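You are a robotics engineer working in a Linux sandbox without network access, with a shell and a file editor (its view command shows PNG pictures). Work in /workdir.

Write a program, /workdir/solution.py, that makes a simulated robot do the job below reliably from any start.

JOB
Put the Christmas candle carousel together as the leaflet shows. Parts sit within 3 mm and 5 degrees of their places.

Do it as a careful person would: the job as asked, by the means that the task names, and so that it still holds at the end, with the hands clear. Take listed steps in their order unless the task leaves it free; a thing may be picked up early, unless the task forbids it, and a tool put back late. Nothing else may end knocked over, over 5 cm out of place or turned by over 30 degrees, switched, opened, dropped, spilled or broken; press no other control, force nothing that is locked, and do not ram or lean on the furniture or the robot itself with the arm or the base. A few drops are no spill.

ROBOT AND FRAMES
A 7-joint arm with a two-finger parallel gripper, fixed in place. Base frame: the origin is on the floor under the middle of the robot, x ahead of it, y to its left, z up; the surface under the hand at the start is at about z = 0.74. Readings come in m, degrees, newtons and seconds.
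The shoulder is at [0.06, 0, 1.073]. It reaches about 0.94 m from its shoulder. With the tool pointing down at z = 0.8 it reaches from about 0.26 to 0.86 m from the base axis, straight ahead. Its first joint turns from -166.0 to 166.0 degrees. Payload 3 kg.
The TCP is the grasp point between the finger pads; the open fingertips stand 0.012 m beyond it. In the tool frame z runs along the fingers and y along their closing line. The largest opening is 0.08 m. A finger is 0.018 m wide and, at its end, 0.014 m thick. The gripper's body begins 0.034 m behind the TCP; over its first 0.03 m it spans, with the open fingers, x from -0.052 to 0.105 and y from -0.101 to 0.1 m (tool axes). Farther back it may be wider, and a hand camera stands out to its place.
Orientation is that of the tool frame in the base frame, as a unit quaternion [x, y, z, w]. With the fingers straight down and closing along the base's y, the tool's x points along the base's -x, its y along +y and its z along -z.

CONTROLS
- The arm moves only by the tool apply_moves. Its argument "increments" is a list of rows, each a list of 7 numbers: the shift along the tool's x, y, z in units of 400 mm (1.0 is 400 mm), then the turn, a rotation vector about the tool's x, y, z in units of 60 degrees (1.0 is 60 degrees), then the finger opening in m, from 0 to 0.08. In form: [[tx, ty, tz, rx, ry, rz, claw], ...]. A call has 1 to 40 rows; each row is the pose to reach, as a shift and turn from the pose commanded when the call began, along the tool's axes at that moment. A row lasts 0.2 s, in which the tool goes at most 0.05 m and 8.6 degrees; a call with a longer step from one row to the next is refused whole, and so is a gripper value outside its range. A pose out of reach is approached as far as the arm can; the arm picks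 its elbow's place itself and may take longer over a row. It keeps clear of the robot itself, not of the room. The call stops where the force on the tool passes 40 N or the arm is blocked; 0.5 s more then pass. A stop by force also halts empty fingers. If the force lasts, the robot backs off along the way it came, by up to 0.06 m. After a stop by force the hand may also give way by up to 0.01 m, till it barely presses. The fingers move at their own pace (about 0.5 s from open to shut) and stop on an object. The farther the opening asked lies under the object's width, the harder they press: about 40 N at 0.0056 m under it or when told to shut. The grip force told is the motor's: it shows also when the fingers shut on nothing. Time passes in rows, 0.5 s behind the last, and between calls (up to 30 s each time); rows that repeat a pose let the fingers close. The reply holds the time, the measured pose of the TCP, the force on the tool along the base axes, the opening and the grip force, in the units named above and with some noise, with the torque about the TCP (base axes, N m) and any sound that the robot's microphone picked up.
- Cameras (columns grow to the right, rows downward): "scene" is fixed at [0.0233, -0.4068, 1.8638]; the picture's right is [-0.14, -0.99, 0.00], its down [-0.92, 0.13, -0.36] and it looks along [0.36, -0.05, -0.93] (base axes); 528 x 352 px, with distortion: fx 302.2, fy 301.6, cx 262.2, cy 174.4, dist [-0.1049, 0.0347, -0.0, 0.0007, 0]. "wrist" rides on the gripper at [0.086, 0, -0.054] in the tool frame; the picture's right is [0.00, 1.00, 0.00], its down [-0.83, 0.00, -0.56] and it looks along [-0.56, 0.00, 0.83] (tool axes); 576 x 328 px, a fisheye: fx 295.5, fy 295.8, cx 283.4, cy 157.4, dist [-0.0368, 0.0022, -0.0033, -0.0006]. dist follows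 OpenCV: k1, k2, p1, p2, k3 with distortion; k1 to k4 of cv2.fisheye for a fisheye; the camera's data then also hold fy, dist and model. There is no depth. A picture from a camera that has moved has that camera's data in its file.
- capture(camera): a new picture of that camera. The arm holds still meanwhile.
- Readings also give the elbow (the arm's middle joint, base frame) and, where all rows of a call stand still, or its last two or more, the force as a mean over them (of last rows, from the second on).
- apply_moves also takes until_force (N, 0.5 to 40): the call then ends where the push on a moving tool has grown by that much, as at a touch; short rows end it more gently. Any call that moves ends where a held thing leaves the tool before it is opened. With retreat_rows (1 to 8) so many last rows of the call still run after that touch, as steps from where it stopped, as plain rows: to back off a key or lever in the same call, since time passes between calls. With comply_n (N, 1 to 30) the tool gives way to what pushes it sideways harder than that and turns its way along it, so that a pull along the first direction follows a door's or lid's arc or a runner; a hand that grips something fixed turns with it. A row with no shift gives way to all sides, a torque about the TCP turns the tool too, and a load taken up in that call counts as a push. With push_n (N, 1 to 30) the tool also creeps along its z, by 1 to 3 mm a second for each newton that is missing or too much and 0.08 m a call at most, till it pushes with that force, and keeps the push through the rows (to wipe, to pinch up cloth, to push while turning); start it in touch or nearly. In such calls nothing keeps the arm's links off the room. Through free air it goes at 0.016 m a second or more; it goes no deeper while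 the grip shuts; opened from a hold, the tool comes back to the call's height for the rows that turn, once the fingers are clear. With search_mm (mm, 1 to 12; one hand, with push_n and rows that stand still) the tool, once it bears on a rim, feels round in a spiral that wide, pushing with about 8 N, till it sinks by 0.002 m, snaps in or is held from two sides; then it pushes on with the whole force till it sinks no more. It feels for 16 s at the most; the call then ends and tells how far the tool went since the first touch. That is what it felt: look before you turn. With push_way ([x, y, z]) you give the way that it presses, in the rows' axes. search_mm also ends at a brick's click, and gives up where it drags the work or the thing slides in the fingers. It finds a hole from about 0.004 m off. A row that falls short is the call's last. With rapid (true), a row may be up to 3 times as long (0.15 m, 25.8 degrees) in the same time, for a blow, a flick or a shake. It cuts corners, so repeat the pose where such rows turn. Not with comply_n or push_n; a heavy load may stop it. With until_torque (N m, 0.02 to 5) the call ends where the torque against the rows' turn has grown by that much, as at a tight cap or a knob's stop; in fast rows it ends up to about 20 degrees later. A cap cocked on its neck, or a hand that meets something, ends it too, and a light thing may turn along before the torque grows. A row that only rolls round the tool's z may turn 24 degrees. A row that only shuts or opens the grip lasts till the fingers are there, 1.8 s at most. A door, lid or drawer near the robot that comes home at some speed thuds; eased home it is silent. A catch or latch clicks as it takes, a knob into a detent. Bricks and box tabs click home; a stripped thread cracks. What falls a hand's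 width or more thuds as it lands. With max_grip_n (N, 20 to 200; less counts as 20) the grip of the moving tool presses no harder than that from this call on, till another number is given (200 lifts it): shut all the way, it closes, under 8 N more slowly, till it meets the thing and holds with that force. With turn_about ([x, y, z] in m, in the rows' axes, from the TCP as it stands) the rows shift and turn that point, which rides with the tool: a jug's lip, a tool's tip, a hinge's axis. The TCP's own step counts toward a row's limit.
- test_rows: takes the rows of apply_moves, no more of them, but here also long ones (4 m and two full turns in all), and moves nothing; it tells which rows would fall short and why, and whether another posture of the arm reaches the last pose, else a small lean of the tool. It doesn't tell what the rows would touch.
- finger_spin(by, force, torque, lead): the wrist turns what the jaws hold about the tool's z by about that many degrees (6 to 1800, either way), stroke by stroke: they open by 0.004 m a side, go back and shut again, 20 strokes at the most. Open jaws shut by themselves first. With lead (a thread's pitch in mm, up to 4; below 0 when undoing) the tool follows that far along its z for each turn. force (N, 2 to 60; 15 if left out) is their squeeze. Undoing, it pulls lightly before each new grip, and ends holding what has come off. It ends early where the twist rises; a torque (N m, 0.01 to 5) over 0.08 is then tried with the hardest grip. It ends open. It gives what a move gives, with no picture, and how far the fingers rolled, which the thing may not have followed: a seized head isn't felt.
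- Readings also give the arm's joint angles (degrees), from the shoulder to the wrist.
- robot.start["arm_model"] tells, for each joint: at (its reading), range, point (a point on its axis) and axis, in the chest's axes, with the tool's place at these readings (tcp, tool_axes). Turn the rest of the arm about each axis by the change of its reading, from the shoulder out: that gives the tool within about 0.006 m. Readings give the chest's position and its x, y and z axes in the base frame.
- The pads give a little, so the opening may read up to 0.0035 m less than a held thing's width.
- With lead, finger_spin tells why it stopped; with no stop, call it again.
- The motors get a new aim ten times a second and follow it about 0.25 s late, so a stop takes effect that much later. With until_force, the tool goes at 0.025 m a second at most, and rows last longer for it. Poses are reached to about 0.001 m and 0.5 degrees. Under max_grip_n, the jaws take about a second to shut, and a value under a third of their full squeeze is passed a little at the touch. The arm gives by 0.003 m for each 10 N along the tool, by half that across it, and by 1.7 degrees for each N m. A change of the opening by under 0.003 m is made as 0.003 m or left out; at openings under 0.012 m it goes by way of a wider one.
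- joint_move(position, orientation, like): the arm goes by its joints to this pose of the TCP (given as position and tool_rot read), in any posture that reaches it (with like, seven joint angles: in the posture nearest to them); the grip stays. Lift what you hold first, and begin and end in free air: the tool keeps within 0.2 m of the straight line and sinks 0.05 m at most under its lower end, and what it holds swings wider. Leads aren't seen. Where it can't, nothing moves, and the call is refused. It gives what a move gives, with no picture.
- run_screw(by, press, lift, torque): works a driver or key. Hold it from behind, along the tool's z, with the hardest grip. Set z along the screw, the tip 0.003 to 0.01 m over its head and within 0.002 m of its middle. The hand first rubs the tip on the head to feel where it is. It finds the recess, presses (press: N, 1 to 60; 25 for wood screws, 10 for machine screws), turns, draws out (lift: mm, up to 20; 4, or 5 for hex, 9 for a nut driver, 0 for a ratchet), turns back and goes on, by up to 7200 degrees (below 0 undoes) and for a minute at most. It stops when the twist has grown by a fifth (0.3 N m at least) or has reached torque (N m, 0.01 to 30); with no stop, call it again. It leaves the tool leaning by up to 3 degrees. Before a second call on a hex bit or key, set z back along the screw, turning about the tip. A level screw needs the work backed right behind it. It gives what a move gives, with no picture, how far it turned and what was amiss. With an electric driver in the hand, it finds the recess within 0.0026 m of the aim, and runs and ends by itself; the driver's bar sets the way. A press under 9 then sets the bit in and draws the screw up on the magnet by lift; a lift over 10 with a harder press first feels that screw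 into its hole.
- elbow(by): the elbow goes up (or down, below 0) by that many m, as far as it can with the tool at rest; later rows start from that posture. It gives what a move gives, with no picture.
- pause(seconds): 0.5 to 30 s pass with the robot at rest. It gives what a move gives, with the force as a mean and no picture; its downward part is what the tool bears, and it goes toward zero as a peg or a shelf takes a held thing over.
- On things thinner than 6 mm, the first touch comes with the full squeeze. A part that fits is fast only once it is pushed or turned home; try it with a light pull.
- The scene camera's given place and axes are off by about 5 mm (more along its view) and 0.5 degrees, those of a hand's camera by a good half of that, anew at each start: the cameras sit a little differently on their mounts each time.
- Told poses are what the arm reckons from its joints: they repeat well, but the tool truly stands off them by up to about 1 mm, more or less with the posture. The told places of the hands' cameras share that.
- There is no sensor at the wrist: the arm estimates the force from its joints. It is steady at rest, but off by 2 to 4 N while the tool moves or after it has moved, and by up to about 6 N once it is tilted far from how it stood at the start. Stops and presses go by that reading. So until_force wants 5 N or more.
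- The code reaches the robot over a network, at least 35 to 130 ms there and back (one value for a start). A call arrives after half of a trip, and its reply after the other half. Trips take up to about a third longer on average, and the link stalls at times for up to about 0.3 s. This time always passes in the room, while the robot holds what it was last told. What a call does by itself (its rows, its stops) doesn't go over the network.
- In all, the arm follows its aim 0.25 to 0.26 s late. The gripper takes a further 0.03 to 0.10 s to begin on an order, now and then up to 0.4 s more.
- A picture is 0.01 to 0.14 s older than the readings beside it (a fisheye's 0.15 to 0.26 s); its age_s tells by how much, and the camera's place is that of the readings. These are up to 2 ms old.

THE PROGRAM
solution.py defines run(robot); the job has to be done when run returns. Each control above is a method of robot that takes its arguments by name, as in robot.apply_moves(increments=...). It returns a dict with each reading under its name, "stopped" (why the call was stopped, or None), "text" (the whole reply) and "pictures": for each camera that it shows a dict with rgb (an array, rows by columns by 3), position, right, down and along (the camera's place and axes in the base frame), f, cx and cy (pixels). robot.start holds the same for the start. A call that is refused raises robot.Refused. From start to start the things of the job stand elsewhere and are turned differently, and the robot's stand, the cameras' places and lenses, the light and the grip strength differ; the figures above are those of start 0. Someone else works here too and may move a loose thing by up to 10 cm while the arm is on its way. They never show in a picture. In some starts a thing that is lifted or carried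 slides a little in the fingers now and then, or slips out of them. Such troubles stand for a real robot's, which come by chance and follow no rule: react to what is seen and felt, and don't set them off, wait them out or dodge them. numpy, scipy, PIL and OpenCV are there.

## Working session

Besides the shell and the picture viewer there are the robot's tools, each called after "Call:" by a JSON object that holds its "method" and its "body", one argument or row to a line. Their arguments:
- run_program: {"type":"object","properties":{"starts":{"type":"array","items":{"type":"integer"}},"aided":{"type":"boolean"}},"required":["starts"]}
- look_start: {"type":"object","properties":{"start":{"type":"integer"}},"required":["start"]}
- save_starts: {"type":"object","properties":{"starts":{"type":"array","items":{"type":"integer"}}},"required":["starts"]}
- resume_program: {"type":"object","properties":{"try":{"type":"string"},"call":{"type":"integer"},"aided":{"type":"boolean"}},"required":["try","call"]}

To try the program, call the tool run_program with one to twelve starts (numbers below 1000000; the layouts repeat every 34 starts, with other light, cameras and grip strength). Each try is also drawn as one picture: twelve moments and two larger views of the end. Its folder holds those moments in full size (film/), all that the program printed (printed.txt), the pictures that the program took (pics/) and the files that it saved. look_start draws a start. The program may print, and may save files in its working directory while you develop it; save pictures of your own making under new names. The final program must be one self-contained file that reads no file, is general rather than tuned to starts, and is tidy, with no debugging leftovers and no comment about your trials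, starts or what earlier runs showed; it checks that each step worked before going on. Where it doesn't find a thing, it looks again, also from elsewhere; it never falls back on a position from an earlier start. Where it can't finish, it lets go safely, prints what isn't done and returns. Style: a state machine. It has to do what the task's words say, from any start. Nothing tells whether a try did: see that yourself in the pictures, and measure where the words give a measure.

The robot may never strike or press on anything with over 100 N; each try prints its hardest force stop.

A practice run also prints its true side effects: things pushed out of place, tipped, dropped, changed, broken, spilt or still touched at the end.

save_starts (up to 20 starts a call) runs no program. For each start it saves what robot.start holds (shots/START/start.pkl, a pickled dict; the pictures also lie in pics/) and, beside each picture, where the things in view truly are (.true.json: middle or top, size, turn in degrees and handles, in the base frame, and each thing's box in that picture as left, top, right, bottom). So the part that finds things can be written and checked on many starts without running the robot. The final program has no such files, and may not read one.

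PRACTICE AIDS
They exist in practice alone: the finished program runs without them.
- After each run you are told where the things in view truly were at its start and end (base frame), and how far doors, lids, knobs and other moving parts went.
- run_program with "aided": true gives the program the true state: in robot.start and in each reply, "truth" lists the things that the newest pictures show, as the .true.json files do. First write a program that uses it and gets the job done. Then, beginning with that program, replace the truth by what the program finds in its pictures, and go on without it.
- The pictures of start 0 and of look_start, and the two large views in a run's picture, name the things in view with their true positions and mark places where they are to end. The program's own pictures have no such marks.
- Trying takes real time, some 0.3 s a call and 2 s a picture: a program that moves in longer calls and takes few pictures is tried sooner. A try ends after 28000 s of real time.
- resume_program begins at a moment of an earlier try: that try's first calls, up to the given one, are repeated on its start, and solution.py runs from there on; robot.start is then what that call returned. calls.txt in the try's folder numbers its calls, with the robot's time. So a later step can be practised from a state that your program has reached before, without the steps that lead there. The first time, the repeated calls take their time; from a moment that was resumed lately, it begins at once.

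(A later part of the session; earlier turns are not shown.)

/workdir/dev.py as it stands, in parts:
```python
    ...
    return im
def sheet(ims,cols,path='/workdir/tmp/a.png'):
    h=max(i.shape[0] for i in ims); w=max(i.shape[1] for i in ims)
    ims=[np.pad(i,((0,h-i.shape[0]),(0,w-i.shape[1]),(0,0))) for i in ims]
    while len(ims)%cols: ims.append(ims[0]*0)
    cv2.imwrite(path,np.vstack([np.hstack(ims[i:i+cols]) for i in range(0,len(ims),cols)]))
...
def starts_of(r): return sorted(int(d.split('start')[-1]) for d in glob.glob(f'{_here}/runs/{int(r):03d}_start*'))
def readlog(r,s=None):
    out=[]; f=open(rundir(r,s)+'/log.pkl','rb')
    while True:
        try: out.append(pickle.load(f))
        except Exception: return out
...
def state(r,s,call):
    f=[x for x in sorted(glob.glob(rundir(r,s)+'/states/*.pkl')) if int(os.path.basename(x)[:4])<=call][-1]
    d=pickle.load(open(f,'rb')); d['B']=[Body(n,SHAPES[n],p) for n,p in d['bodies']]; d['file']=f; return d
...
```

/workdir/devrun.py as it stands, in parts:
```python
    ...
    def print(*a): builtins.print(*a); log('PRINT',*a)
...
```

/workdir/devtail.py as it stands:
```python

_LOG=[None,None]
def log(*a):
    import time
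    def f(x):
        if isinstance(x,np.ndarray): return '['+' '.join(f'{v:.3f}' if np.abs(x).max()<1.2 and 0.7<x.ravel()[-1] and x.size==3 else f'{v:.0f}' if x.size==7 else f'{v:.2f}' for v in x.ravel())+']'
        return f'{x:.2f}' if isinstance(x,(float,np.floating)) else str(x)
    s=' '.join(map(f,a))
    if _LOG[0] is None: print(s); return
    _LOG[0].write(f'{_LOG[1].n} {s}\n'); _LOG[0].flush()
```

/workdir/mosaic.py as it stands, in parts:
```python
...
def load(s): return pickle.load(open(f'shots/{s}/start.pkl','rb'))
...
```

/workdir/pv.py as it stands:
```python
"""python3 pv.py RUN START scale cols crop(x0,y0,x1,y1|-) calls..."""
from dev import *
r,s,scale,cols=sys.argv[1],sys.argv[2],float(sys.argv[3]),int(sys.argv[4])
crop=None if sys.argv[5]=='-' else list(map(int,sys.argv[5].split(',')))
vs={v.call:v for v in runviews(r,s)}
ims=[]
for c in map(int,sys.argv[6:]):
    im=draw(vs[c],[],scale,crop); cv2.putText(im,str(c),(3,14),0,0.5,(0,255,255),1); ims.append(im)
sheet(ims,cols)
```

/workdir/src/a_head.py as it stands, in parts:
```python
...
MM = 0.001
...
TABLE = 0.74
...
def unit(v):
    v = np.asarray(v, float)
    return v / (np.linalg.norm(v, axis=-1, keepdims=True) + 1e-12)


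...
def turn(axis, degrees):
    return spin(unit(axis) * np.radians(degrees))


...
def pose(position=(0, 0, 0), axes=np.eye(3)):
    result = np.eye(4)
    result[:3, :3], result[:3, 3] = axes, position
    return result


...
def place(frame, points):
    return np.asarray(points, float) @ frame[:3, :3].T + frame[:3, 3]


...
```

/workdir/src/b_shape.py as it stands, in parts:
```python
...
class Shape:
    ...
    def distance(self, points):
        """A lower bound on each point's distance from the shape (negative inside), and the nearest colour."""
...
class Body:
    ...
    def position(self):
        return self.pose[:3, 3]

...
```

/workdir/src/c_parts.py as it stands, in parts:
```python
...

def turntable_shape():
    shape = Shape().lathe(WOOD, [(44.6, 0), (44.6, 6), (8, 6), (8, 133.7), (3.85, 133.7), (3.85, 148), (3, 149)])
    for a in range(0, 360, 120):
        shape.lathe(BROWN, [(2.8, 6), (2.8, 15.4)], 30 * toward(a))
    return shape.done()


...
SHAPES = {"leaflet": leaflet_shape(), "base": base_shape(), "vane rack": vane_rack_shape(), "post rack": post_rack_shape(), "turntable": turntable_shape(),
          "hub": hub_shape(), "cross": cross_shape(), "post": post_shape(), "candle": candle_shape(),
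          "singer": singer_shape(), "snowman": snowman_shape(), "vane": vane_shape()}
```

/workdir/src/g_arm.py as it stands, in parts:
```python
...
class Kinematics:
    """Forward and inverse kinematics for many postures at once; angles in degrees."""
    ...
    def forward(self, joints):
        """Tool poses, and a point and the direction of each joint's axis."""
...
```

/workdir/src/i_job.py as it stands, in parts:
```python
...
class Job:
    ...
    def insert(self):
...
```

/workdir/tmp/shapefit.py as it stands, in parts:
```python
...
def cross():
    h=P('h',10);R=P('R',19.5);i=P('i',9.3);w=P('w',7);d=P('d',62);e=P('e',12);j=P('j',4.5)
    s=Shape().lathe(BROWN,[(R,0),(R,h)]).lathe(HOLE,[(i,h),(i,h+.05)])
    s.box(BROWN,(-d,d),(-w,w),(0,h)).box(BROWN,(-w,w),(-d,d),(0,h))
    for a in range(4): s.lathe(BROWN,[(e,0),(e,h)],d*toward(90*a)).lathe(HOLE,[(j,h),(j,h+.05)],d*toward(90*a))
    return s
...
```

```bash
cd /workdir && cat > tmp/t14.py <<'E'
import sys; sys.path.insert(0,'/workdir')
from dev import *
from scipy.optimize import minimize
for name in ('vane','post','singer','snowman','turntable'):
    sh=SHAPES[name]; P=np.random.default_rng(0).uniform(sh.low,sh.high,(400000,3)); c=P[sh.distance(P)[0]<0].mean(0)
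    H=lambda r,p: -((sh.points-c)@(turn(Y,p)@turn(X,r))[2]).min()/MM
    print(name,c/MM)
    if name=='vane':
        ps=np.arange(-30,30,0.25); t=[(r,)+min((H(r,p),p) for p in ps) for r in range(-180,180,1)]
        print([(r,round(h,1),p) for i,(r,h,p) in enumerate(t) if (h-t[i-1][1])*(h-t[(i+1)%360][1])>0 ].__repr__().replace('np.float64',''))
        print([(r,round(h,1),p) for r,h,p in t[::15]].__repr__().replace('np.float64',''))
    else:
        ps=np.arange(80,120,0.2); h=np.array([H(0,p) for p in ps]); print([(round(ps[i],1),round(h[i],2)) for i in range(1,len(h)-1) if h[i]<h[i-1] and h[i]<h[i+1]])
for s in (0,1,2,3,5,8,15,25):
    w=pickle.load(open(f'tmp/world11_{s}.pkl','rb'))
    break
for s in (1,3,4,5,8,25):
    d=state(13,s,40)
    print(s,[(*np.round(Rotation.from_matrix(b.pose[:3,:3]).as_euler('xyz',degrees=True)[:2],1).tolist(),round(float((place(b.pose,b.shape.points)[:,2].min()-TABLE)/MM),1)) for b in d['B'] if b.name=='vane'], [round(float(b.position[2]-TABLE)/MM,1) for b in d['B'] if b.name in('candle','post','base','hub')])
E
python3 tmp/t14.py
```

```text
vane [41.4697 -0.0082  5.6158]
[(-148, (13.8), (-7.25)), (-147, (13.8), (-7.5)), (-146, (13.9), (-7.75)), (-145, (13.9), (-7.75)), (-144, (14.0), (-8.0)), (-143, (14.0), (-8.0)), (-142, (14.1), (-8.25)), (-141, (14.1), (-8.25)), (-140, (14.2), (-8.5)), (-139, (14.2), (-8.5)), (-138, (14.3), (-8.5)), (-137, (14.2), (-8.75)), (-136, (14.3), (-8.75)), (-135, (14.3), (-9.0)), (-133, (14.4), (-9.25)), (-132, (14.3), (-9.25)), (-131, (14.4), (-9.25)), (-129, (14.3), (-9.5)), (-128, (14.3), (-9.5)), (-126, (14.2), (-9.75)), (-125, (14.3), (-9.75)), (-123, (14.1), (-10.0)), (-121, (14.1), (-10.25)), (-90, (11.4), (-11.0)), (-84, (11.9), (-9.0)), (-83, (11.9), (-8.75)), (-78, (12.3), (-7.0)), (-77, (12.3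), (-6.5)), (-76, (12.5), (-6.25)), (-75, (12.4), (-5.75)), (-71, (12.7), (-4.25)), (-70, (12.6), (-3.75)), (-69, (12.7), (-3.25)), (-68, (12.7), (-3.0)), (-66, (12.8), (-2.25)), (-65, (12.7), (-1.75)), (-64, (12.8), (-1.25)), (-62, (12.7), (-0.5)), (-61, (12.8), (-0.25)), (-60, (12.7), (0.25)), (-57, (12.8), (1.5)), (-55, (12.7), (2.5)), (-53, (12.8), (3.5)), (-51, (12.7), (4.25)), (-50, (12.8), (4.75)), (-48, (12.7), (5.5)), (-47, (12.7), (5.75)), (-46, (12.6), (6.25)), (-45, (12.6), (6.75)), (-38, (12.3), (9.25)), (-34, (12.4), (10.25)), (-33, (12.4), (10.5)), (-29, (12.5), (11.25)), (-27, (12.4), (11.75)), (-26, (12.5), (11.75)), (-25, (12.5), (12.0)), (33, (18.7), (1.25)), (90, (11.4), (-11.0)), (91, (11.5), (-11.0)), (93, (11.4), (-10.5)), (95, (11.5), (-10.25)), (98, (11.4), (-9.5)), (101, (11.5), (-8.75)), (155, (8.4), (6.25)), (157, (8.4), (5.75)), (158, (8.4), (5.75)), (159, (8.4), (5.5)), (162, (8.4), (4.75)), (164, (8.4), (4.0)), (165, (8.4), (3.5)), (168, (8.4), (2.0)), (170, (8.4), (1.25)), (171, (8.4), (0.75)), (172, (8.4), (0.25))]
[(-180, (9.5), (-2.0)), (-165, (11.9), (-4.75)), (-150, (13.6), (-7.0)), (-135, (14.3), (-9.0)), (-120, (14.0), (-10.25)), (-105, (13.0), (-11.0)), (-90, (11.4), (-11.0)), (-75, (12.4), (-5.75)), (-60, (12.7), (0.25)), (-45, (12.6), (6.75)), (-30, (12.4), (11.25)), (-15, (13.7), (11.5)), (0, (15.7), (9.0)), (15, (17.7), (6.0)), (30, (18.6), (2.25)), (45, (18.3), (-1.5)), (60, (16.9), (-5.0)), (75, (14.5), (-8.5)), (90, (11.4), (-11.0)), (105, (11.4), (-8.0)), (120, (10.6), (-4.0)), (135, (9.1), (0.0)), (150, (8.6), (5.5)), (165, (8.4), (3.5))]
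post [ 0.0047 -0.0084 49.2475]
[(np.float64(90.6), np.float64(9.46))]
singer [ 0.0067 -0.0134 19.7725]
[(np.float64(96.6), np.float64(10.83))]
snowman [ 0.0058 -0.0173 19.4678]
[(np.float64(96.8), np.float64(11.72))]
turntable [-0.0902  0.101  31.5896]
[(np.float64(106.0), np.float64(35.9))]
1 [(-37.9, 9.0, 0.7), (-39.0, 8.9, 1.9), (-37.0, 9.2, 0.3), (-38.4, 8.6, 1.1), (-39.4, 8.7, 1.3), (-1.2, 3.8, 10.0)] [1.7, 1.3, 7.0, 6.8, 7.1, 6.4, 5.2, 5.6, 7.3, 4.6]
3 [(-38.7, 8.4, 1.8), (-38.5, 8.8, 1.1), (-39.3, 8.6, -0.0), (-38.3, 8.5, 0.1), (-0.2, 3.7, 10.2), (-1.7, 3.9, 10.7)] [1.7, 0.7, 7.8, 7.5, 7.7, 7.6, 5.7, 6.4, 6.7, 4.9]
4 [(-39.0, 9.5, 0.4), (-38.5, 8.2, 0.6), (0.0, 3.9, 8.8), (-39.7, 9.0, -0.7), (-0.5, 4.0, 9.2), (-0.2, 3.8, 9.1)] [0.2, 0.8, 6.5, 5.8, 6.1, 5.7, 6.6, 5.2, 5.6, 5.8]
5 [(-36.5, 8.0, -0.4), (-36.4, 8.3, -0.8), (-39.2, 8.5, -0.2), (0.6, 3.8, 8.6), (-37.2, 7.7, -1.2), (-52.2, 4.3, -0.1)] [-0.5, -0.7, 5.7, 5.7, 5.9, 5.8, 5.2, 6.0, 5.1, 4.4]
8 [(-40.0, 8.6, 0.6), (-38.7, 8.8, -1.0), (-36.4, 8.0, 0.5), (-38.1, 8.7, -1.0), (-39.2, 8.5, -0.6), (0.5, 3.4, 9.1)] [-0.9, 0.1, 6.0, 6.3, 6.1, 6.1, 5.1, 5.6, 5.9, 5.5]
25 [(-38.8, 9.3, 0.3), (-39.4, 8.2, 1.1), (-38.3, 8.1, -0.5), (-36.9, 7.7, 0.8), (0.8, 3.8, 10.3), (-0.3, 3.9, 10.6)] [0.7, 0.6, 6.9, 7.3, 6.6, 7.4, 5.7, 7.3, 6.0, 4.4]
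```

```bash
cd /workdir && cat > tmp/t9.py <<'E'
import sys; sys.path.insert(0,'/workdir')
from dev import *
for r in map(int,sys.argv[1:]):
  for s in starts_of(r):
    L=readlog(r,s); last=None
    if 'arm_model' not in L[0][2]: continue
    K=Kinematics(L[0][2])
    for it in L:
        if it[0]=='joint_move':
            j0=np.array(last['joint angles']); j1=np.array(it[1]['like'])
            P=K.forward(np.linspace(j0,j1,30))[0][:,:3,3]
            sink=min(P[0,2],P[-1,2])-P[:,2].min(); d=unit(P[-1]-P[0]); off=np.linalg.norm(np.cross(P-P[0],d),axis=1).max()
            if isinstance(it[2],str) or sink>0.03 or off>0.15 or (np.abs(np.array(it[2]['joint angles'])-j1).max()>15 and abs(j1[1])>10 and abs(j1[5])>10): print(r,s,it[3],j0.round(),j1.round(),P[-1].round(2),round(sink,3),round(off,3),it[2] if isinstance(it[2],str) else np.round(it[2]['joint angles']))
        if isinstance(it[2],dict) and 'joint angles' in it[2]: last=it[2]
E
python3 tmp/t9.py 12 13; python3 pv.py 12 8 1 2 - 405 409
```

```text
12 2 147 [107.  37. -78. 124.  33.  81. -14.] [ 151.   75. -119.  122.   37.   72.   37.] [0.35 0.4  1.22] 0.0 0.046 it found no way there; nothing moved
12 8 425 [-32.  -4.  16. 124. -65.  33. -14.] [ -62.  -34.   50.  154. -130.  -26.  -29.] [ 0.41 -0.01  0.98] 0.0 0.087 it found no way there; nothing moved
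13 25 158 [105.  45. -81. 109.  26.  78. -90.] [ 144.   63. -129.  130.   47.   74.  -92.] [0.43 0.28 1.22] 0.0 0.012 it found no way there; nothing moved
```

View /workdir/tmp/a.png

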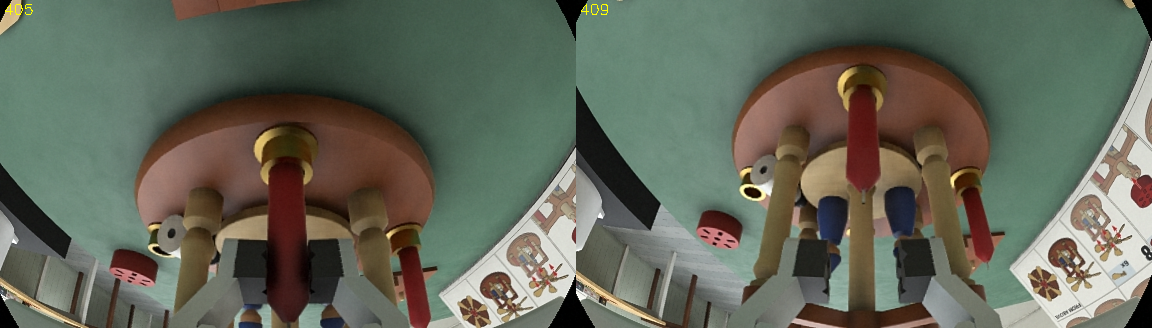

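```bash
cd /workdir && wc -l src/*.py *.py && cat src/a_head.py src/b_shape.py
```

```text
    98 src/a_head.py
   156 src/b_shape.py
   101 src/c_parts.py
   133 src/d_view.py
   139 src/e_fit.py
   170 src/f_find.py
   143 src/g_arm.py
   169 src/h_plan.py
   213 src/i_job.py
    10 build.py
    64 dev.py
    29 devlib.py
    34 devrun.py
    10 devtail.py
     7 ed.py
    26 ex.py
    25 geo.py
    11 mosaic.py
     9 pv.py
    18 rec.py
  1116 solution.py
    14 up.py
  2695 total
"""Builds the Christmas candle carousel in the order of its leaflet."""
import functools
import itertools
from collections import namedtuple

import cv2
import numpy as np
from scipy.spatial.transform import Rotation

MM = 0.001
X, Y, Z = np.eye(3)
TABLE = 0.74


# ---------------------------------------------------------------- poses (4 x 4 matrices)

def unit(v):
    v = np.asarray(v, float)
    return v / (np.linalg.norm(v, axis=-1, keepdims=True) + 1e-12)


def spin(vector):
    return Rotation.from_rotvec(vector).as_matrix()


def turn(axis, degrees):
    return spin(unit(axis) * np.radians(degrees))


def spin_of(matrix):
    return Rotation.from_matrix(matrix[:3, :3]).as_rotvec()


def pose(position=(0, 0, 0), axes=np.eye(3)):
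    result = np.eye(4)
    result[:3, :3], result[:3, 3] = axes, position
    return result


def inverse(frame):
    return pose(-frame[:3, :3].T @ frame[:3, 3], frame[:3, :3].T)


def place(frame, points):
    return np.asarray(points, float) @ frame[:3, :3].T + frame[:3, 3]


def local(frame, points):
    return (np.asarray(points, float) - frame[:3, 3]) @ frame[:3, :3]


def shifted(frame, shift):
    return pose(frame[:3, 3] + shift, frame[:3, :3])


def turned_about(frame, point, axes):
    return pose(point + axes @ (frame[:3, 3] - point), axes @ frame[:3, :3])


def twist(vector):
    return pose(vector[:3], spin(vector[3:]))


def between(first, second, share):
    return pose(first[:3, 3] + share * (second[:3, 3] - first[:3, 3]),
                first[:3, :3] @ spin(share * spin_of(inverse(first) @ second)))


def apart(first, second):
    """Distance in m and angle in degrees between two poses."""
    step = inverse(first) @ second
    return np.linalg.norm(step[:3, 3]), np.degrees(np.linalg.norm(spin_of(step)))


def heading(vector):
    return np.degrees(np.arctan2(vector[1], vector[0]))


def toward(degrees):
    return np.array([np.cos(np.radians(degrees)), np.sin(np.radians(degrees)), 0.0])


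def wrap(degrees, period=360.0):
    return (degrees + period / 2) % period - period / 2


def angle(first, second):
    return np.degrees(np.arccos(np.clip(unit(first) @ unit(second), -1, 1)))


def swing(first, second):
    """The shortest rotation that takes one direction to another."""
    axis = np.cross(first, second)
    if np.linalg.norm(axis) < 1e-9:
        axis = np.cross(first, (0.3, 0.5, 0.8))
    return turn(axis, angle(first, second))


# ---------------------------------------------------------------- shapes

GREEN, WOOD, BROWN, RED, BLUE, WHITE, BLACK, BRASS, HOLE, STEEL, TOP, OTHER, HAND = range(13)
FIRM = (1e-4,) * 6
SLACK_UNITS = np.repeat([MM, np.radians(1)], 3)


class Shape:
    """A union of upright cone sections and convex prisms. Sizes are given in mm."""

    def __init__(self, spacing=1.2):
        self.spacing = spacing * MM
        self.cones = np.zeros((0, 7))
        self.prisms = []
        self.points = np.zeros((0, 3))
        self.tangents = np.zeros((0, 3))

    def _shares(self, length, least=1):
        count = max(least, int(length / self.spacing + 0.437))
        return (np.arange(count)[:, None] + 0.5) / count

    def _edge(self, points, tangents):
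        self.points = np.vstack([self.points, points])
        self.tangents = np.vstack([self.tangents, np.broadcast_to(tangents, points.shape)])

    def lathe(self, colour, profile, at=(0, 0)):
        """Adds a turned piece with a profile of (radius, height) pairs."""
        profile, (x, y) = np.array(profile, float) * MM, np.array(at[:2], float) * MM
        for (r0, z0), (r1, z1) in zip(profile, profile[1:]):
            if z1 > z0:
                self.cones = np.vstack([self.cones, [x, y, z0, z1, r0, r1, colour]])
        for radius, z in profile:
            a = 2 * np.pi * self._shares(2 * np.pi * min(radius, 0.04), 6)
            self._edge(np.hstack([x + radius * np.cos(a), y + radius * np.sin(a), z + 0 * a]),
                       np.hstack([-np.sin(a), np.cos(a), 0 * a]))
        return self

    def prism(self, colour, outline, low, high, frame=np.eye(4)):
        """Adds a prism over a convex, anticlockwise outline."""
        flat = np.column_stack([np.array(outline, float), np.zeros(len(outline))]) * MM
        bottom, top = place(frame, flat + low * MM * Z), place(frame, flat + high * MM * Z)
        up = frame[:3, 2]
        normals = np.vstack([unit(np.cross(np.roll(top, -1, 0) - top, up)), up, -up])
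        self.prisms.append((normals, np.sum(normals * np.vstack([top, top[0], bottom[0]]), 1), colour))
        for starts, ends in ((bottom, np.roll(bottom, -1, 0)), (top, np.roll(top, -1, 0)), (bottom, top)):
            for a, b in zip(starts, ends):
                self._edge(a + self._shares(np.linalg.norm(b - a)) * (b - a), unit(b - a))
        return self

    def box(self, colour, xs, ys, zs, frame=np.eye(4)):
        return self.prism(colour, [(xs[0], ys[0]), (xs[1], ys[0]), (xs[1], ys[1]), (xs[0], ys[1])], *zs, frame)

    def done(self):
        self.low, self.high = self.points.min(0), self.points.max(0)
        self.centre = (self.low + self.high) / 2
        self.radius = np.linalg.norm(self.points - self.centre, axis=1).max() + self.spacing
        return self

    def outline(self, eye):
        """Points and tangents of all edges, and of the cones' flanks as seen from the eye."""
        points, tangents = [self.points], [self.tangents]
        for x, y, z0, z1, r0, r1, _ in self.cones:
            reach = (r0 + (r1 - r0) * (eye[2] - z0) / (z1 - z0)) / (np.hypot(eye[0] - x, eye[1] - y) + 1e-9)
            for side in (-1, 1):
                a = np.arctan2(eye[1] - y, eye[0] - x) + side * np.arccos(min(1, max(-1, reach)))
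                start = np.array([x + r0 * np.cos(a), y + r0 * np.sin(a), z0])
                step = np.array([(r1 - r0) * np.cos(a), (r1 - r0) * np.sin(a), z1 - z0])
                length = np.hypot(r1 - r0, z1 - z0)
                points.append(start + self._shares(length) * step)
                tangents.append(np.broadcast_to(step / length, points[-1].shape))
        return np.vstack(points), np.vstack(tangents)

    def cast(self, eye, rays):
        """Distance to the first hit along each ray, and the colour there."""
        depths, colours = [], []
        if len(self.cones):
            x, y, z0, z1, r0, r1, colour = self.cones.T[:, :, None]
            dx, dy, dz = rays.T + 1e-12
            slope = (r1 - r0) / (z1 - z0)
            ex, ey, er = eye[0] - x, eye[1] - y, r0 + slope * (eye[2] - z0)
            a = dx * dx + dy * dy - (slope * dz) ** 2
            b = ex * dx + ey * dy - er * slope * dz
            square = b * b - a * (ex * ex + ey * ey - er * er)
            root = np.sqrt(np.maximum(square, 0))
            enter, leave = (-b - root) / a, (-b + root) / a
            widening = slope * dz > 0
            enter = np.where((a < 0) & ~widening, -np.inf, enter)
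            leave = np.where((a < 0) & widening, np.inf, leave)
            t0, t1 = (z0 - eye[2]) / dz, (z1 - eye[2]) / dz
            enter, leave = np.maximum(enter, np.minimum(t0, t1)), np.minimum(leave, np.maximum(t0, t1))
            depths.extend(np.where((square > 0) & (enter < leave) & (enter > 0), enter, np.inf))
            colours.extend(colour[:, 0])
        for normals, offsets, colour in self.prisms:
            speed = normals @ rays.T + 1e-12
            t = (offsets - normals @ eye)[:, None] / speed
            enter, leave = np.where(speed < 0, t, -np.inf).max(0), np.where(speed > 0, t, np.inf).min(0)
            depths.append(np.where((enter < leave) & (enter > 0), enter, np.inf))
            colours.append(colour)
        depths = np.array(depths)
        return depths.min(0), np.array(colours, int)[depths.argmin(0)]

    def distance(self, points):
        """A lower bound on each point's distance from the shape (negative inside), and the nearest colour."""
        x, y, z0, z1, r0, r1, colour = self.cones.T[:, :, None]
        share = np.clip((points[:, 2] - z0) / (z1 - z0), 0, 1)
        side = np.hypot(points[:, 0] - x, points[:, 1] - y) - r0 - (r1 - r0) * share
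        end = np.maximum(z0 - points[:, 2], points[:, 2] - z1)
        gaps, colours = list(np.where((side > 0) & (end > 0), np.hypot(side, end), np.maximum(side, end))), list(colour[:, 0])
        for normals, offsets, colour in self.prisms:
            gaps.append((normals @ points.T - offsets[:, None]).max(0))
            colours.append(colour)
        return np.min(gaps, 0), np.array(colours, int)[np.argmin(gaps, 0)]


class Body:
    """A shape at a pose. It may be off by `slack`: mm along and degrees about the axes of `anchor`."""

    def __init__(self, name, shape, frame, slack=FIRM):
        self.name, self.shape = name, shape
        self.expect(frame, slack)

    def expect(self, frame, slack, anchor=None):
        self.pose, self.slack = frame, slack
        self.anchor = inverse(frame) @ (pose(self.centre) if anchor is None else anchor)

    def nudged(self, frame, move):
        """That pose of the body after a move of its anchor."""
        return frame @ self.anchor @ move @ inverse(self.anchor)

    @property
    def position(self):
        return self.pose[:3, 3]

    @property
    def centre(self):
        return place(self.pose, self.shape.centre)

    @property
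    def tilt(self):
        return angle(self.pose[:3, 2], Z)


def cast(bodies, eye, rays):
    """Depth, colour and index of the body that each ray meets first."""
    depth, colour, index = np.full(len(rays), np.inf), np.full(len(rays), GREEN), np.full(len(rays), -1)
    for number, body in enumerate(bodies):
        offset = body.centre - eye
        along = rays @ offset
        near = np.flatnonzero((offset @ offset - along ** 2 < body.shape.radius ** 2) & (along > -body.shape.radius))
        if len(near):
            hit, paint = body.shape.cast(local(body.pose, eye), rays[near] @ body.pose[:3, :3])
            first = hit < depth[near]
            depth[near[first]], colour[near[first]], index[near[first]] = hit[first], paint[first], number
    return depth, colour, index
```

```bash
cd /workdir && cat src/c_parts.py src/d_view.py
```

```text
# ---------------------------------------------------------------- the kit and the hand

def ring(radius, count, first=0.0, height=0.0):
    """Frames spread round a circle, each with its x axis pointing outward; sizes in mm."""
    return [pose((radius * toward(a) + height * Z) * MM, turn(Z, a)) for a in first + np.arange(count) * 360 / count]


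def base_shape():
    shape = Shape().lathe(BROWN, [(95.4, 0), (101.7, 3.9), (101.7, 12.2), (100.7, 14), (97.8, 18)])
    shape.lathe(BRASS, [(11.9, 18), (11.9, 22)]).lathe(STEEL, [(3, 22), (3, 74.2)])
    for a in range(0, 360, 90):
        shape.lathe(WOOD, [(3.9, 18), (3.9, 32.6), (3.2, 33.6)], 62 * toward(a))
        shape.lathe(BRASS, [(13.8, 18), (13.8, 20.2), (10.45, 20.2), (10.45, 32.8)], 83 * toward(a + 45))
    return shape.done()


def turntable_shape():
    shape = Shape().lathe(WOOD, [(44.6, 0), (44.6, 6), (8, 6), (8, 133.7), (3.85, 133.7), (3.85, 148), (3, 149)])
    for a in range(0, 360, 120):
        shape.lathe(BROWN, [(2.8, 6), (2.8, 15.4)], 30 * toward(a))
    return shape.done()


def snowman_shape():
    shape = Shape().lathe(WHITE, [(12, 0), (12, 18), (9, 23), (6, 26), (6.8, 30), (8.7, 35), (7, 41.9)])
    return shape.lathe(BLACK, [(8.9, 41.9), (8.9, 44), (5.7, 44), (5.7, 53)]).done()


def singer_shape():
    shape = Shape().lathe(BLUE, [(11.8, 0), (11.8, 12.2), (6.9, 34), (4, 37)])
    shape.lathe(OTHER, [(4, 37), (6.5, 41), (7, 44), (6.5, 46.5)])
    return shape.lathe(BLUE, [(7.6, 46), (7.6, 48.5), (0.6, 59.5)]).done()


def post_shape():
    return Shape().lathe(WOOD, [(9.8, 0), (9.8, 19), (6.6, 23), (8.8, 31), (7, 42), (7, 86), (8.6, 94), (5.5, 100),
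                                (8.9, 101.2), (8.9, 105.2), (3.9, 105.2), (3.9, 118), (3.1, 119)]).done()


def candle_shape():
    return Shape().lathe(RED, [(6.8, 0), (6.8, 65.4), (2.6, 72)]).done()


def cross_shape():
    shape = Shape().lathe(BROWN, [(20, 0), (20, 9.9)]).lathe(HOLE, [(9.3, 9.9), (9.3, 9.95)])
    shape.box(BROWN, (-62, 62), (-6.5, 6.5), (0, 9.9)).box(BROWN, (-6.5, 6.5), (-62, 62), (0, 9.9))
    for a in range(0, 360, 90):
        shape.lathe(BROWN, [(12, 0), (12, 9.9)], 62 * toward(a)).lathe(HOLE, [(4.45, 9.9), (4.45, 9.95)], 62 * toward(a))
    return shape.done()


def hub_shape():
    shape = Shape().lathe(RED, [(26, 0), (26.9, 1), (26.9, 22), (26, 23)]).lathe(HOLE, [(4.1, 23), (4.1, 23.05)])
    for frame in ring(17.5, 6):
        shape.box(HOLE, (-5.1, 5.1), (-2.6, 2.6), (23, 23.05), frame)
    return shape.done()


BLADE = pose((0, 0, 6.6 * MM), turn(X, 25))


def vane_shape():
    shape = Shape().box(WOOD, (-4.8, 4.8), (-2.35, 2.35), (-16.1, 13.4)).box(WOOD, (4.8, 11.8), (-2.35, 2.35), (0, 13.4))
    block = [(-5, 0.2), (5, 0.2), (5.8, 1), (5.8, 12.6), (5, 13.4), (-5, 13.4), (-5.8, 12.6), (-5.8, 1)]
    shape.prism(WOOD, block, 11.8, 35.1, pose(axes=np.array([Y, Z, X]).T))
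    shape.box(TOP, (-4.6, 11.8), (-2.35, 2.35), (13.4, 13.45)).box(TOP, (11.8, 34.9), (-5, 5), (13.4, 13.45))
    half = [(35.1, 8.2), (82.3, 21.1), (87.1, 20.4), (97.9, 13.1), (99.8, 9)]
    return shape.prism(WOOD, [(x, -y) for x, y in half] + half[::-1], -1.15, 1.15, BLADE).done()


def vane_rack_shape():
    shape = Shape(2.5).box(BROWN, (-19.7, 29.8), (-159.7, 159.7), (0, 22.8)).box(BROWN, (-19, 39.9), (-159.7, 159.7), (0, 7.5))
    for y in np.arange(-135, 136, 54):
        shape.box(HOLE, (-5.4, 5.4), (y - 2.9, y + 2.9), (22.8, 22.85))
    return shape.done()


def post_rack_shape():
    return Shape(2.5).box(BROWN, (-99.5, 99.5), (-77, 22), (0, 6)).box(BROWN, (-99.5, 99.5), (-77, -33), (0, 18)).done()


def leaflet_shape():
    return Shape(6).prism(WHITE, [(0, 0), (300, 0), (150, 260)], -211, 211, pose(axes=turn(X, 90))).done()


def fingers_shape(opening, margin):
    """What the wrist camera sees of the hand."""
    shape = Shape(20).box(HAND, (-22, 19 + margin), (-105, 105), (-80, -34 + margin))
    inner, outer = opening / MM / 2 - margin, opening / MM / 2 + margin
    pad = [(inner, 10 + margin), (inner, -10 - margin), (outer + 15, -10 - margin), (outer + 14, 10 + margin)]
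    stem = [(inner + 7, 0), (inner + 7, -10), (inner + 17, -34), (outer + 29, -34), (outer + 26, -24), (outer + 15, 0)]
    for side, outline in itertools.product((1, -1), (pad, stem)):
        shape.prism(HAND, outline, -9.5 - margin, 9.5 + margin, pose(axes=np.array([side * Y, Z, side * X]).T))
    return shape.done()


SHAPES = {"leaflet": leaflet_shape(), "base": base_shape(), "vane rack": vane_rack_shape(), "post rack": post_rack_shape(), "turntable": turntable_shape(),
          "hub": hub_shape(), "cross": cross_shape(), "post": post_shape(), "candle": candle_shape(),
          "singer": singer_shape(), "snowman": snowman_shape(), "vane": vane_shape()}


# ---------------------------------------------------------------- pictures

# Mean and spread of log(red / green), log(green / blue) and log(brightness), the table cloth being zero.
PAINTS = {
    GREEN: ((0.02, 0.00, -0.2), (0.08, 0.07, 0.45)),
    WOOD: ((0.42, 0.19, 0.22), (0.06, 0.09, 0.38)),
    BROWN: ((0.71, 0.13, -0.2), (0.10, 0.11, 0.50)),
    RED: ((1.30, -0.09, -0.4), (0.26, 0.11, 0.50)),
    BLUE: ((-0.15, -0.62, -0.6), (0.15, 0.18, 0.45)),
    WHITE: ((0.25, -0.10, 0.30), (0.05, 0.07, 0.35)),
    BLACK: ((0.23, -0.14, -0.8), (0.07, 0.07, 0.45)),
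    BRASS: ((0.52, 0.66, -0.2), (0.15, 0.28, 0.65)),
    HOLE: ((0.95, 0.00, -1.3), (0.60, 0.25, 0.50)),
    STEEL: ((0.35, -0.02, -0.1), (0.15, 0.16, 0.60)),
    TOP: ((0.42, 0.19, 0.0), (0.07, 0.10, 0.5)),
    OTHER: ((0.40, 0.00, 0.0), (9.0, 9.0, 9.0)),
}
PAINT_MEAN, PAINT_SPREAD = (np.array([PAINTS[k][i] for k in sorted(PAINTS)], np.float32) for i in (0, 1))
USUAL_CLOTH = np.array([-0.26, 0.15, 4.7], np.float32)


def tones(rgb):
    log = np.log(np.maximum(rgb, 0) + 8)
    return np.stack([log[..., 0] - log[..., 1], log[..., 1] - log[..., 2],
                     np.log(np.maximum(rgb.mean(-1), 0) + 8)], -1)


def pixel_grid(low, high, step):
    return np.stack(np.meshgrid(np.arange(low[0], high[0], step), np.arange(low[1], high[1], step)), -1).reshape(-1, 2)


class View:
    """A picture with its lens and pose; for the wrist camera also the tool's pose and opening."""

    def __init__(self, picture, camera=None, tool=None, opening=0.0, margin=2.5, table=None):
        self.rgb = np.ascontiguousarray(picture["rgb"], np.float32)
        self.size = np.array(self.rgb.shape[1::-1])
        self.focal = np.array([picture["f"], picture.get("fy", picture["f"])])
        self.middle = np.array([picture["cx"], picture["cy"]])
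        self.dist = np.array(picture.get("dist", np.zeros(5)), float)
        self.fisheye = picture.get("model") == "fisheye"
        self.camera = self.told(picture) if camera is None else camera
        self.tool, self.opening, self.table = tool, opening, table
        tone = tones(cv2.blur(self.rgb, (3, 3))[::3, ::3]).reshape(-1, 3)
        cloth = tone[(tone[:, 0] < -0.1) & (tone[:, 1] > 0.02) & (tone[:, 1] - tone[:, 0] > 0.27)]
        self.cloth = np.median(cloth, 0) if len(cloth) > 200 else USUAL_CLOTH
        self.hand = [] if tool is None else [Body("hand", fingers_shape(opening, margin), tool)]

    def labels(self):
        """The colour class of each pixel; HAND where nothing of the room shows."""
        tone = tones(cv2.GaussianBlur(self.rgb, (3, 3), 0.6)) - self.cloth
        costs = [np.sum(((tone - mean) / spread) ** 2, -1) + 2 * np.log(spread).sum() for mean, spread in zip(PAINT_MEAN[:HOLE], PAINT_SPREAD)]
        labels = np.argmin(costs, 0).astype(np.uint8)
        pixels = pixel_grid((0, 0), self.size, 4) + 1.5
        hidden = ~self.shows(pixels, 1) | (cast(self.hand, self.eye, self.rays(pixels))[2] >= 0)
        hidden = hidden.reshape(-1, (self.size[0] + 3) // 4).repeat(4, 0).repeat(4, 1)
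        labels[hidden[:self.size[1], :self.size[0]]] = HAND
        labels[[0, -1]] = labels[:, [0, -1]] = HAND
        return labels

    def cells(self, pixels):
        """Rows and columns of pixels; those outside the picture fall on its rim."""
        cells = np.clip(pixels + 0.5, 0, self.size - 1).astype(int)
        return cells[..., 1], cells[..., 0]

    def cover(self, body, others=(), most=1500):
        """Pixels where the body should show, and its colours there."""
        corners = self.project(place(body.pose, body.shape.points[::7]))
        low, high = np.clip([corners.min(0) - 1, corners.max(0) + 2], 0, self.size).astype(int)
        pixels = pixel_grid(low, high, 1 + int(np.sqrt(np.prod(high - low) / most)))
        _, colour, index = cast([body, *others], self.eye, self.rays(pixels))
        return pixels[index == 0], colour[index == 0]

    @staticmethod
    def told(picture):
        axes = np.array([picture["right"], picture["down"], picture["along"]], float).T
        return pose(picture["position"], Rotation.from_matrix(axes).as_matrix())

    @property
    def eye(self):
        return self.camera[:3, 3]

    def lens(self, points):
        """Pixels of points given in the camera's frame."""
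        x, y, z, k = points[..., 0], points[..., 1], points[..., 2], self.dist
        if self.fisheye:
            r = np.hypot(x, y) + 1e-12
            a = np.minimum(np.arctan2(r, z), 1.5)
            s = a * a
            scale = a * (1 + s * (k[0] + s * (k[1] + s * (k[2] + s * k[3])))) / r
            return np.stack([x * scale, y * scale], -1) * self.focal + self.middle
        z = np.maximum(z, 0.5 * np.hypot(x, y) + 1e-9)
        x, y = x / z, y / z
        s = x * x + y * y
        scale = 1 + s * (k[0] + s * (k[1] + s * k[4]))
        return np.stack([x * scale + 2 * k[2] * x * y + k[3] * (s + 2 * x * x),
                         y * scale + k[2] * (s + 2 * y * y) + 2 * k[3] * x * y], -1) * self.focal + self.middle

    def project(self, points):
        return self.lens(local(self.camera, points))

    def rays(self, pixels):
        ideal = (pixels - self.middle) / self.focal
        for _ in range(6):
            r = np.linalg.norm(ideal, axis=-1, keepdims=True) + 1e-12
            a = r if self.fisheye else np.arctan(r)
            rays = np.concatenate([ideal * np.sin(a) / r, np.cos(a)], -1)
            ideal = ideal + 1.08 * (pixels - self.lens(rays)) / self.focal
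        return rays @ self.camera[:3, :3].T

    def on_level(self, pixels, height):
        rays = self.rays(pixels)
        return self.eye + rays * (height - self.eye[2]) / np.minimum(rays[..., 2:], -1e-3)

    def shows(self, pixels, margin=2):
        inside = np.all((pixels > margin) & (pixels < self.size - 1 - margin), -1)
        if self.fisheye:
            inside &= np.linalg.norm((pixels - self.middle) / self.focal, axis=-1) < 1.02
        return inside

    def sample(self, pixels):
        flat = np.asarray(pixels, np.float32).reshape(-1, 2)
        padded = np.vstack([flat, np.zeros((1024 - len(flat) % 1024, 2), np.float32)]).reshape(-1, 1024, 2)
        rgb = cv2.remap(self.rgb, padded, None, cv2.INTER_LINEAR, borderMode=cv2.BORDER_REPLICATE)
        return rgb.reshape(-1, 3)[:len(flat)].reshape(np.shape(pixels)[:-1] + (3,))

    def likeness(self, rgb, colour):
        """From 0 to 1: how well these pixel values suit a colour class."""
        gap = (tones(rgb) - self.cloth - PAINT_MEAN[colour]) / PAINT_SPREAD[colour]
        return 1 / (1 + (np.sum(gap * gap, -1) / 8) ** 2)
```

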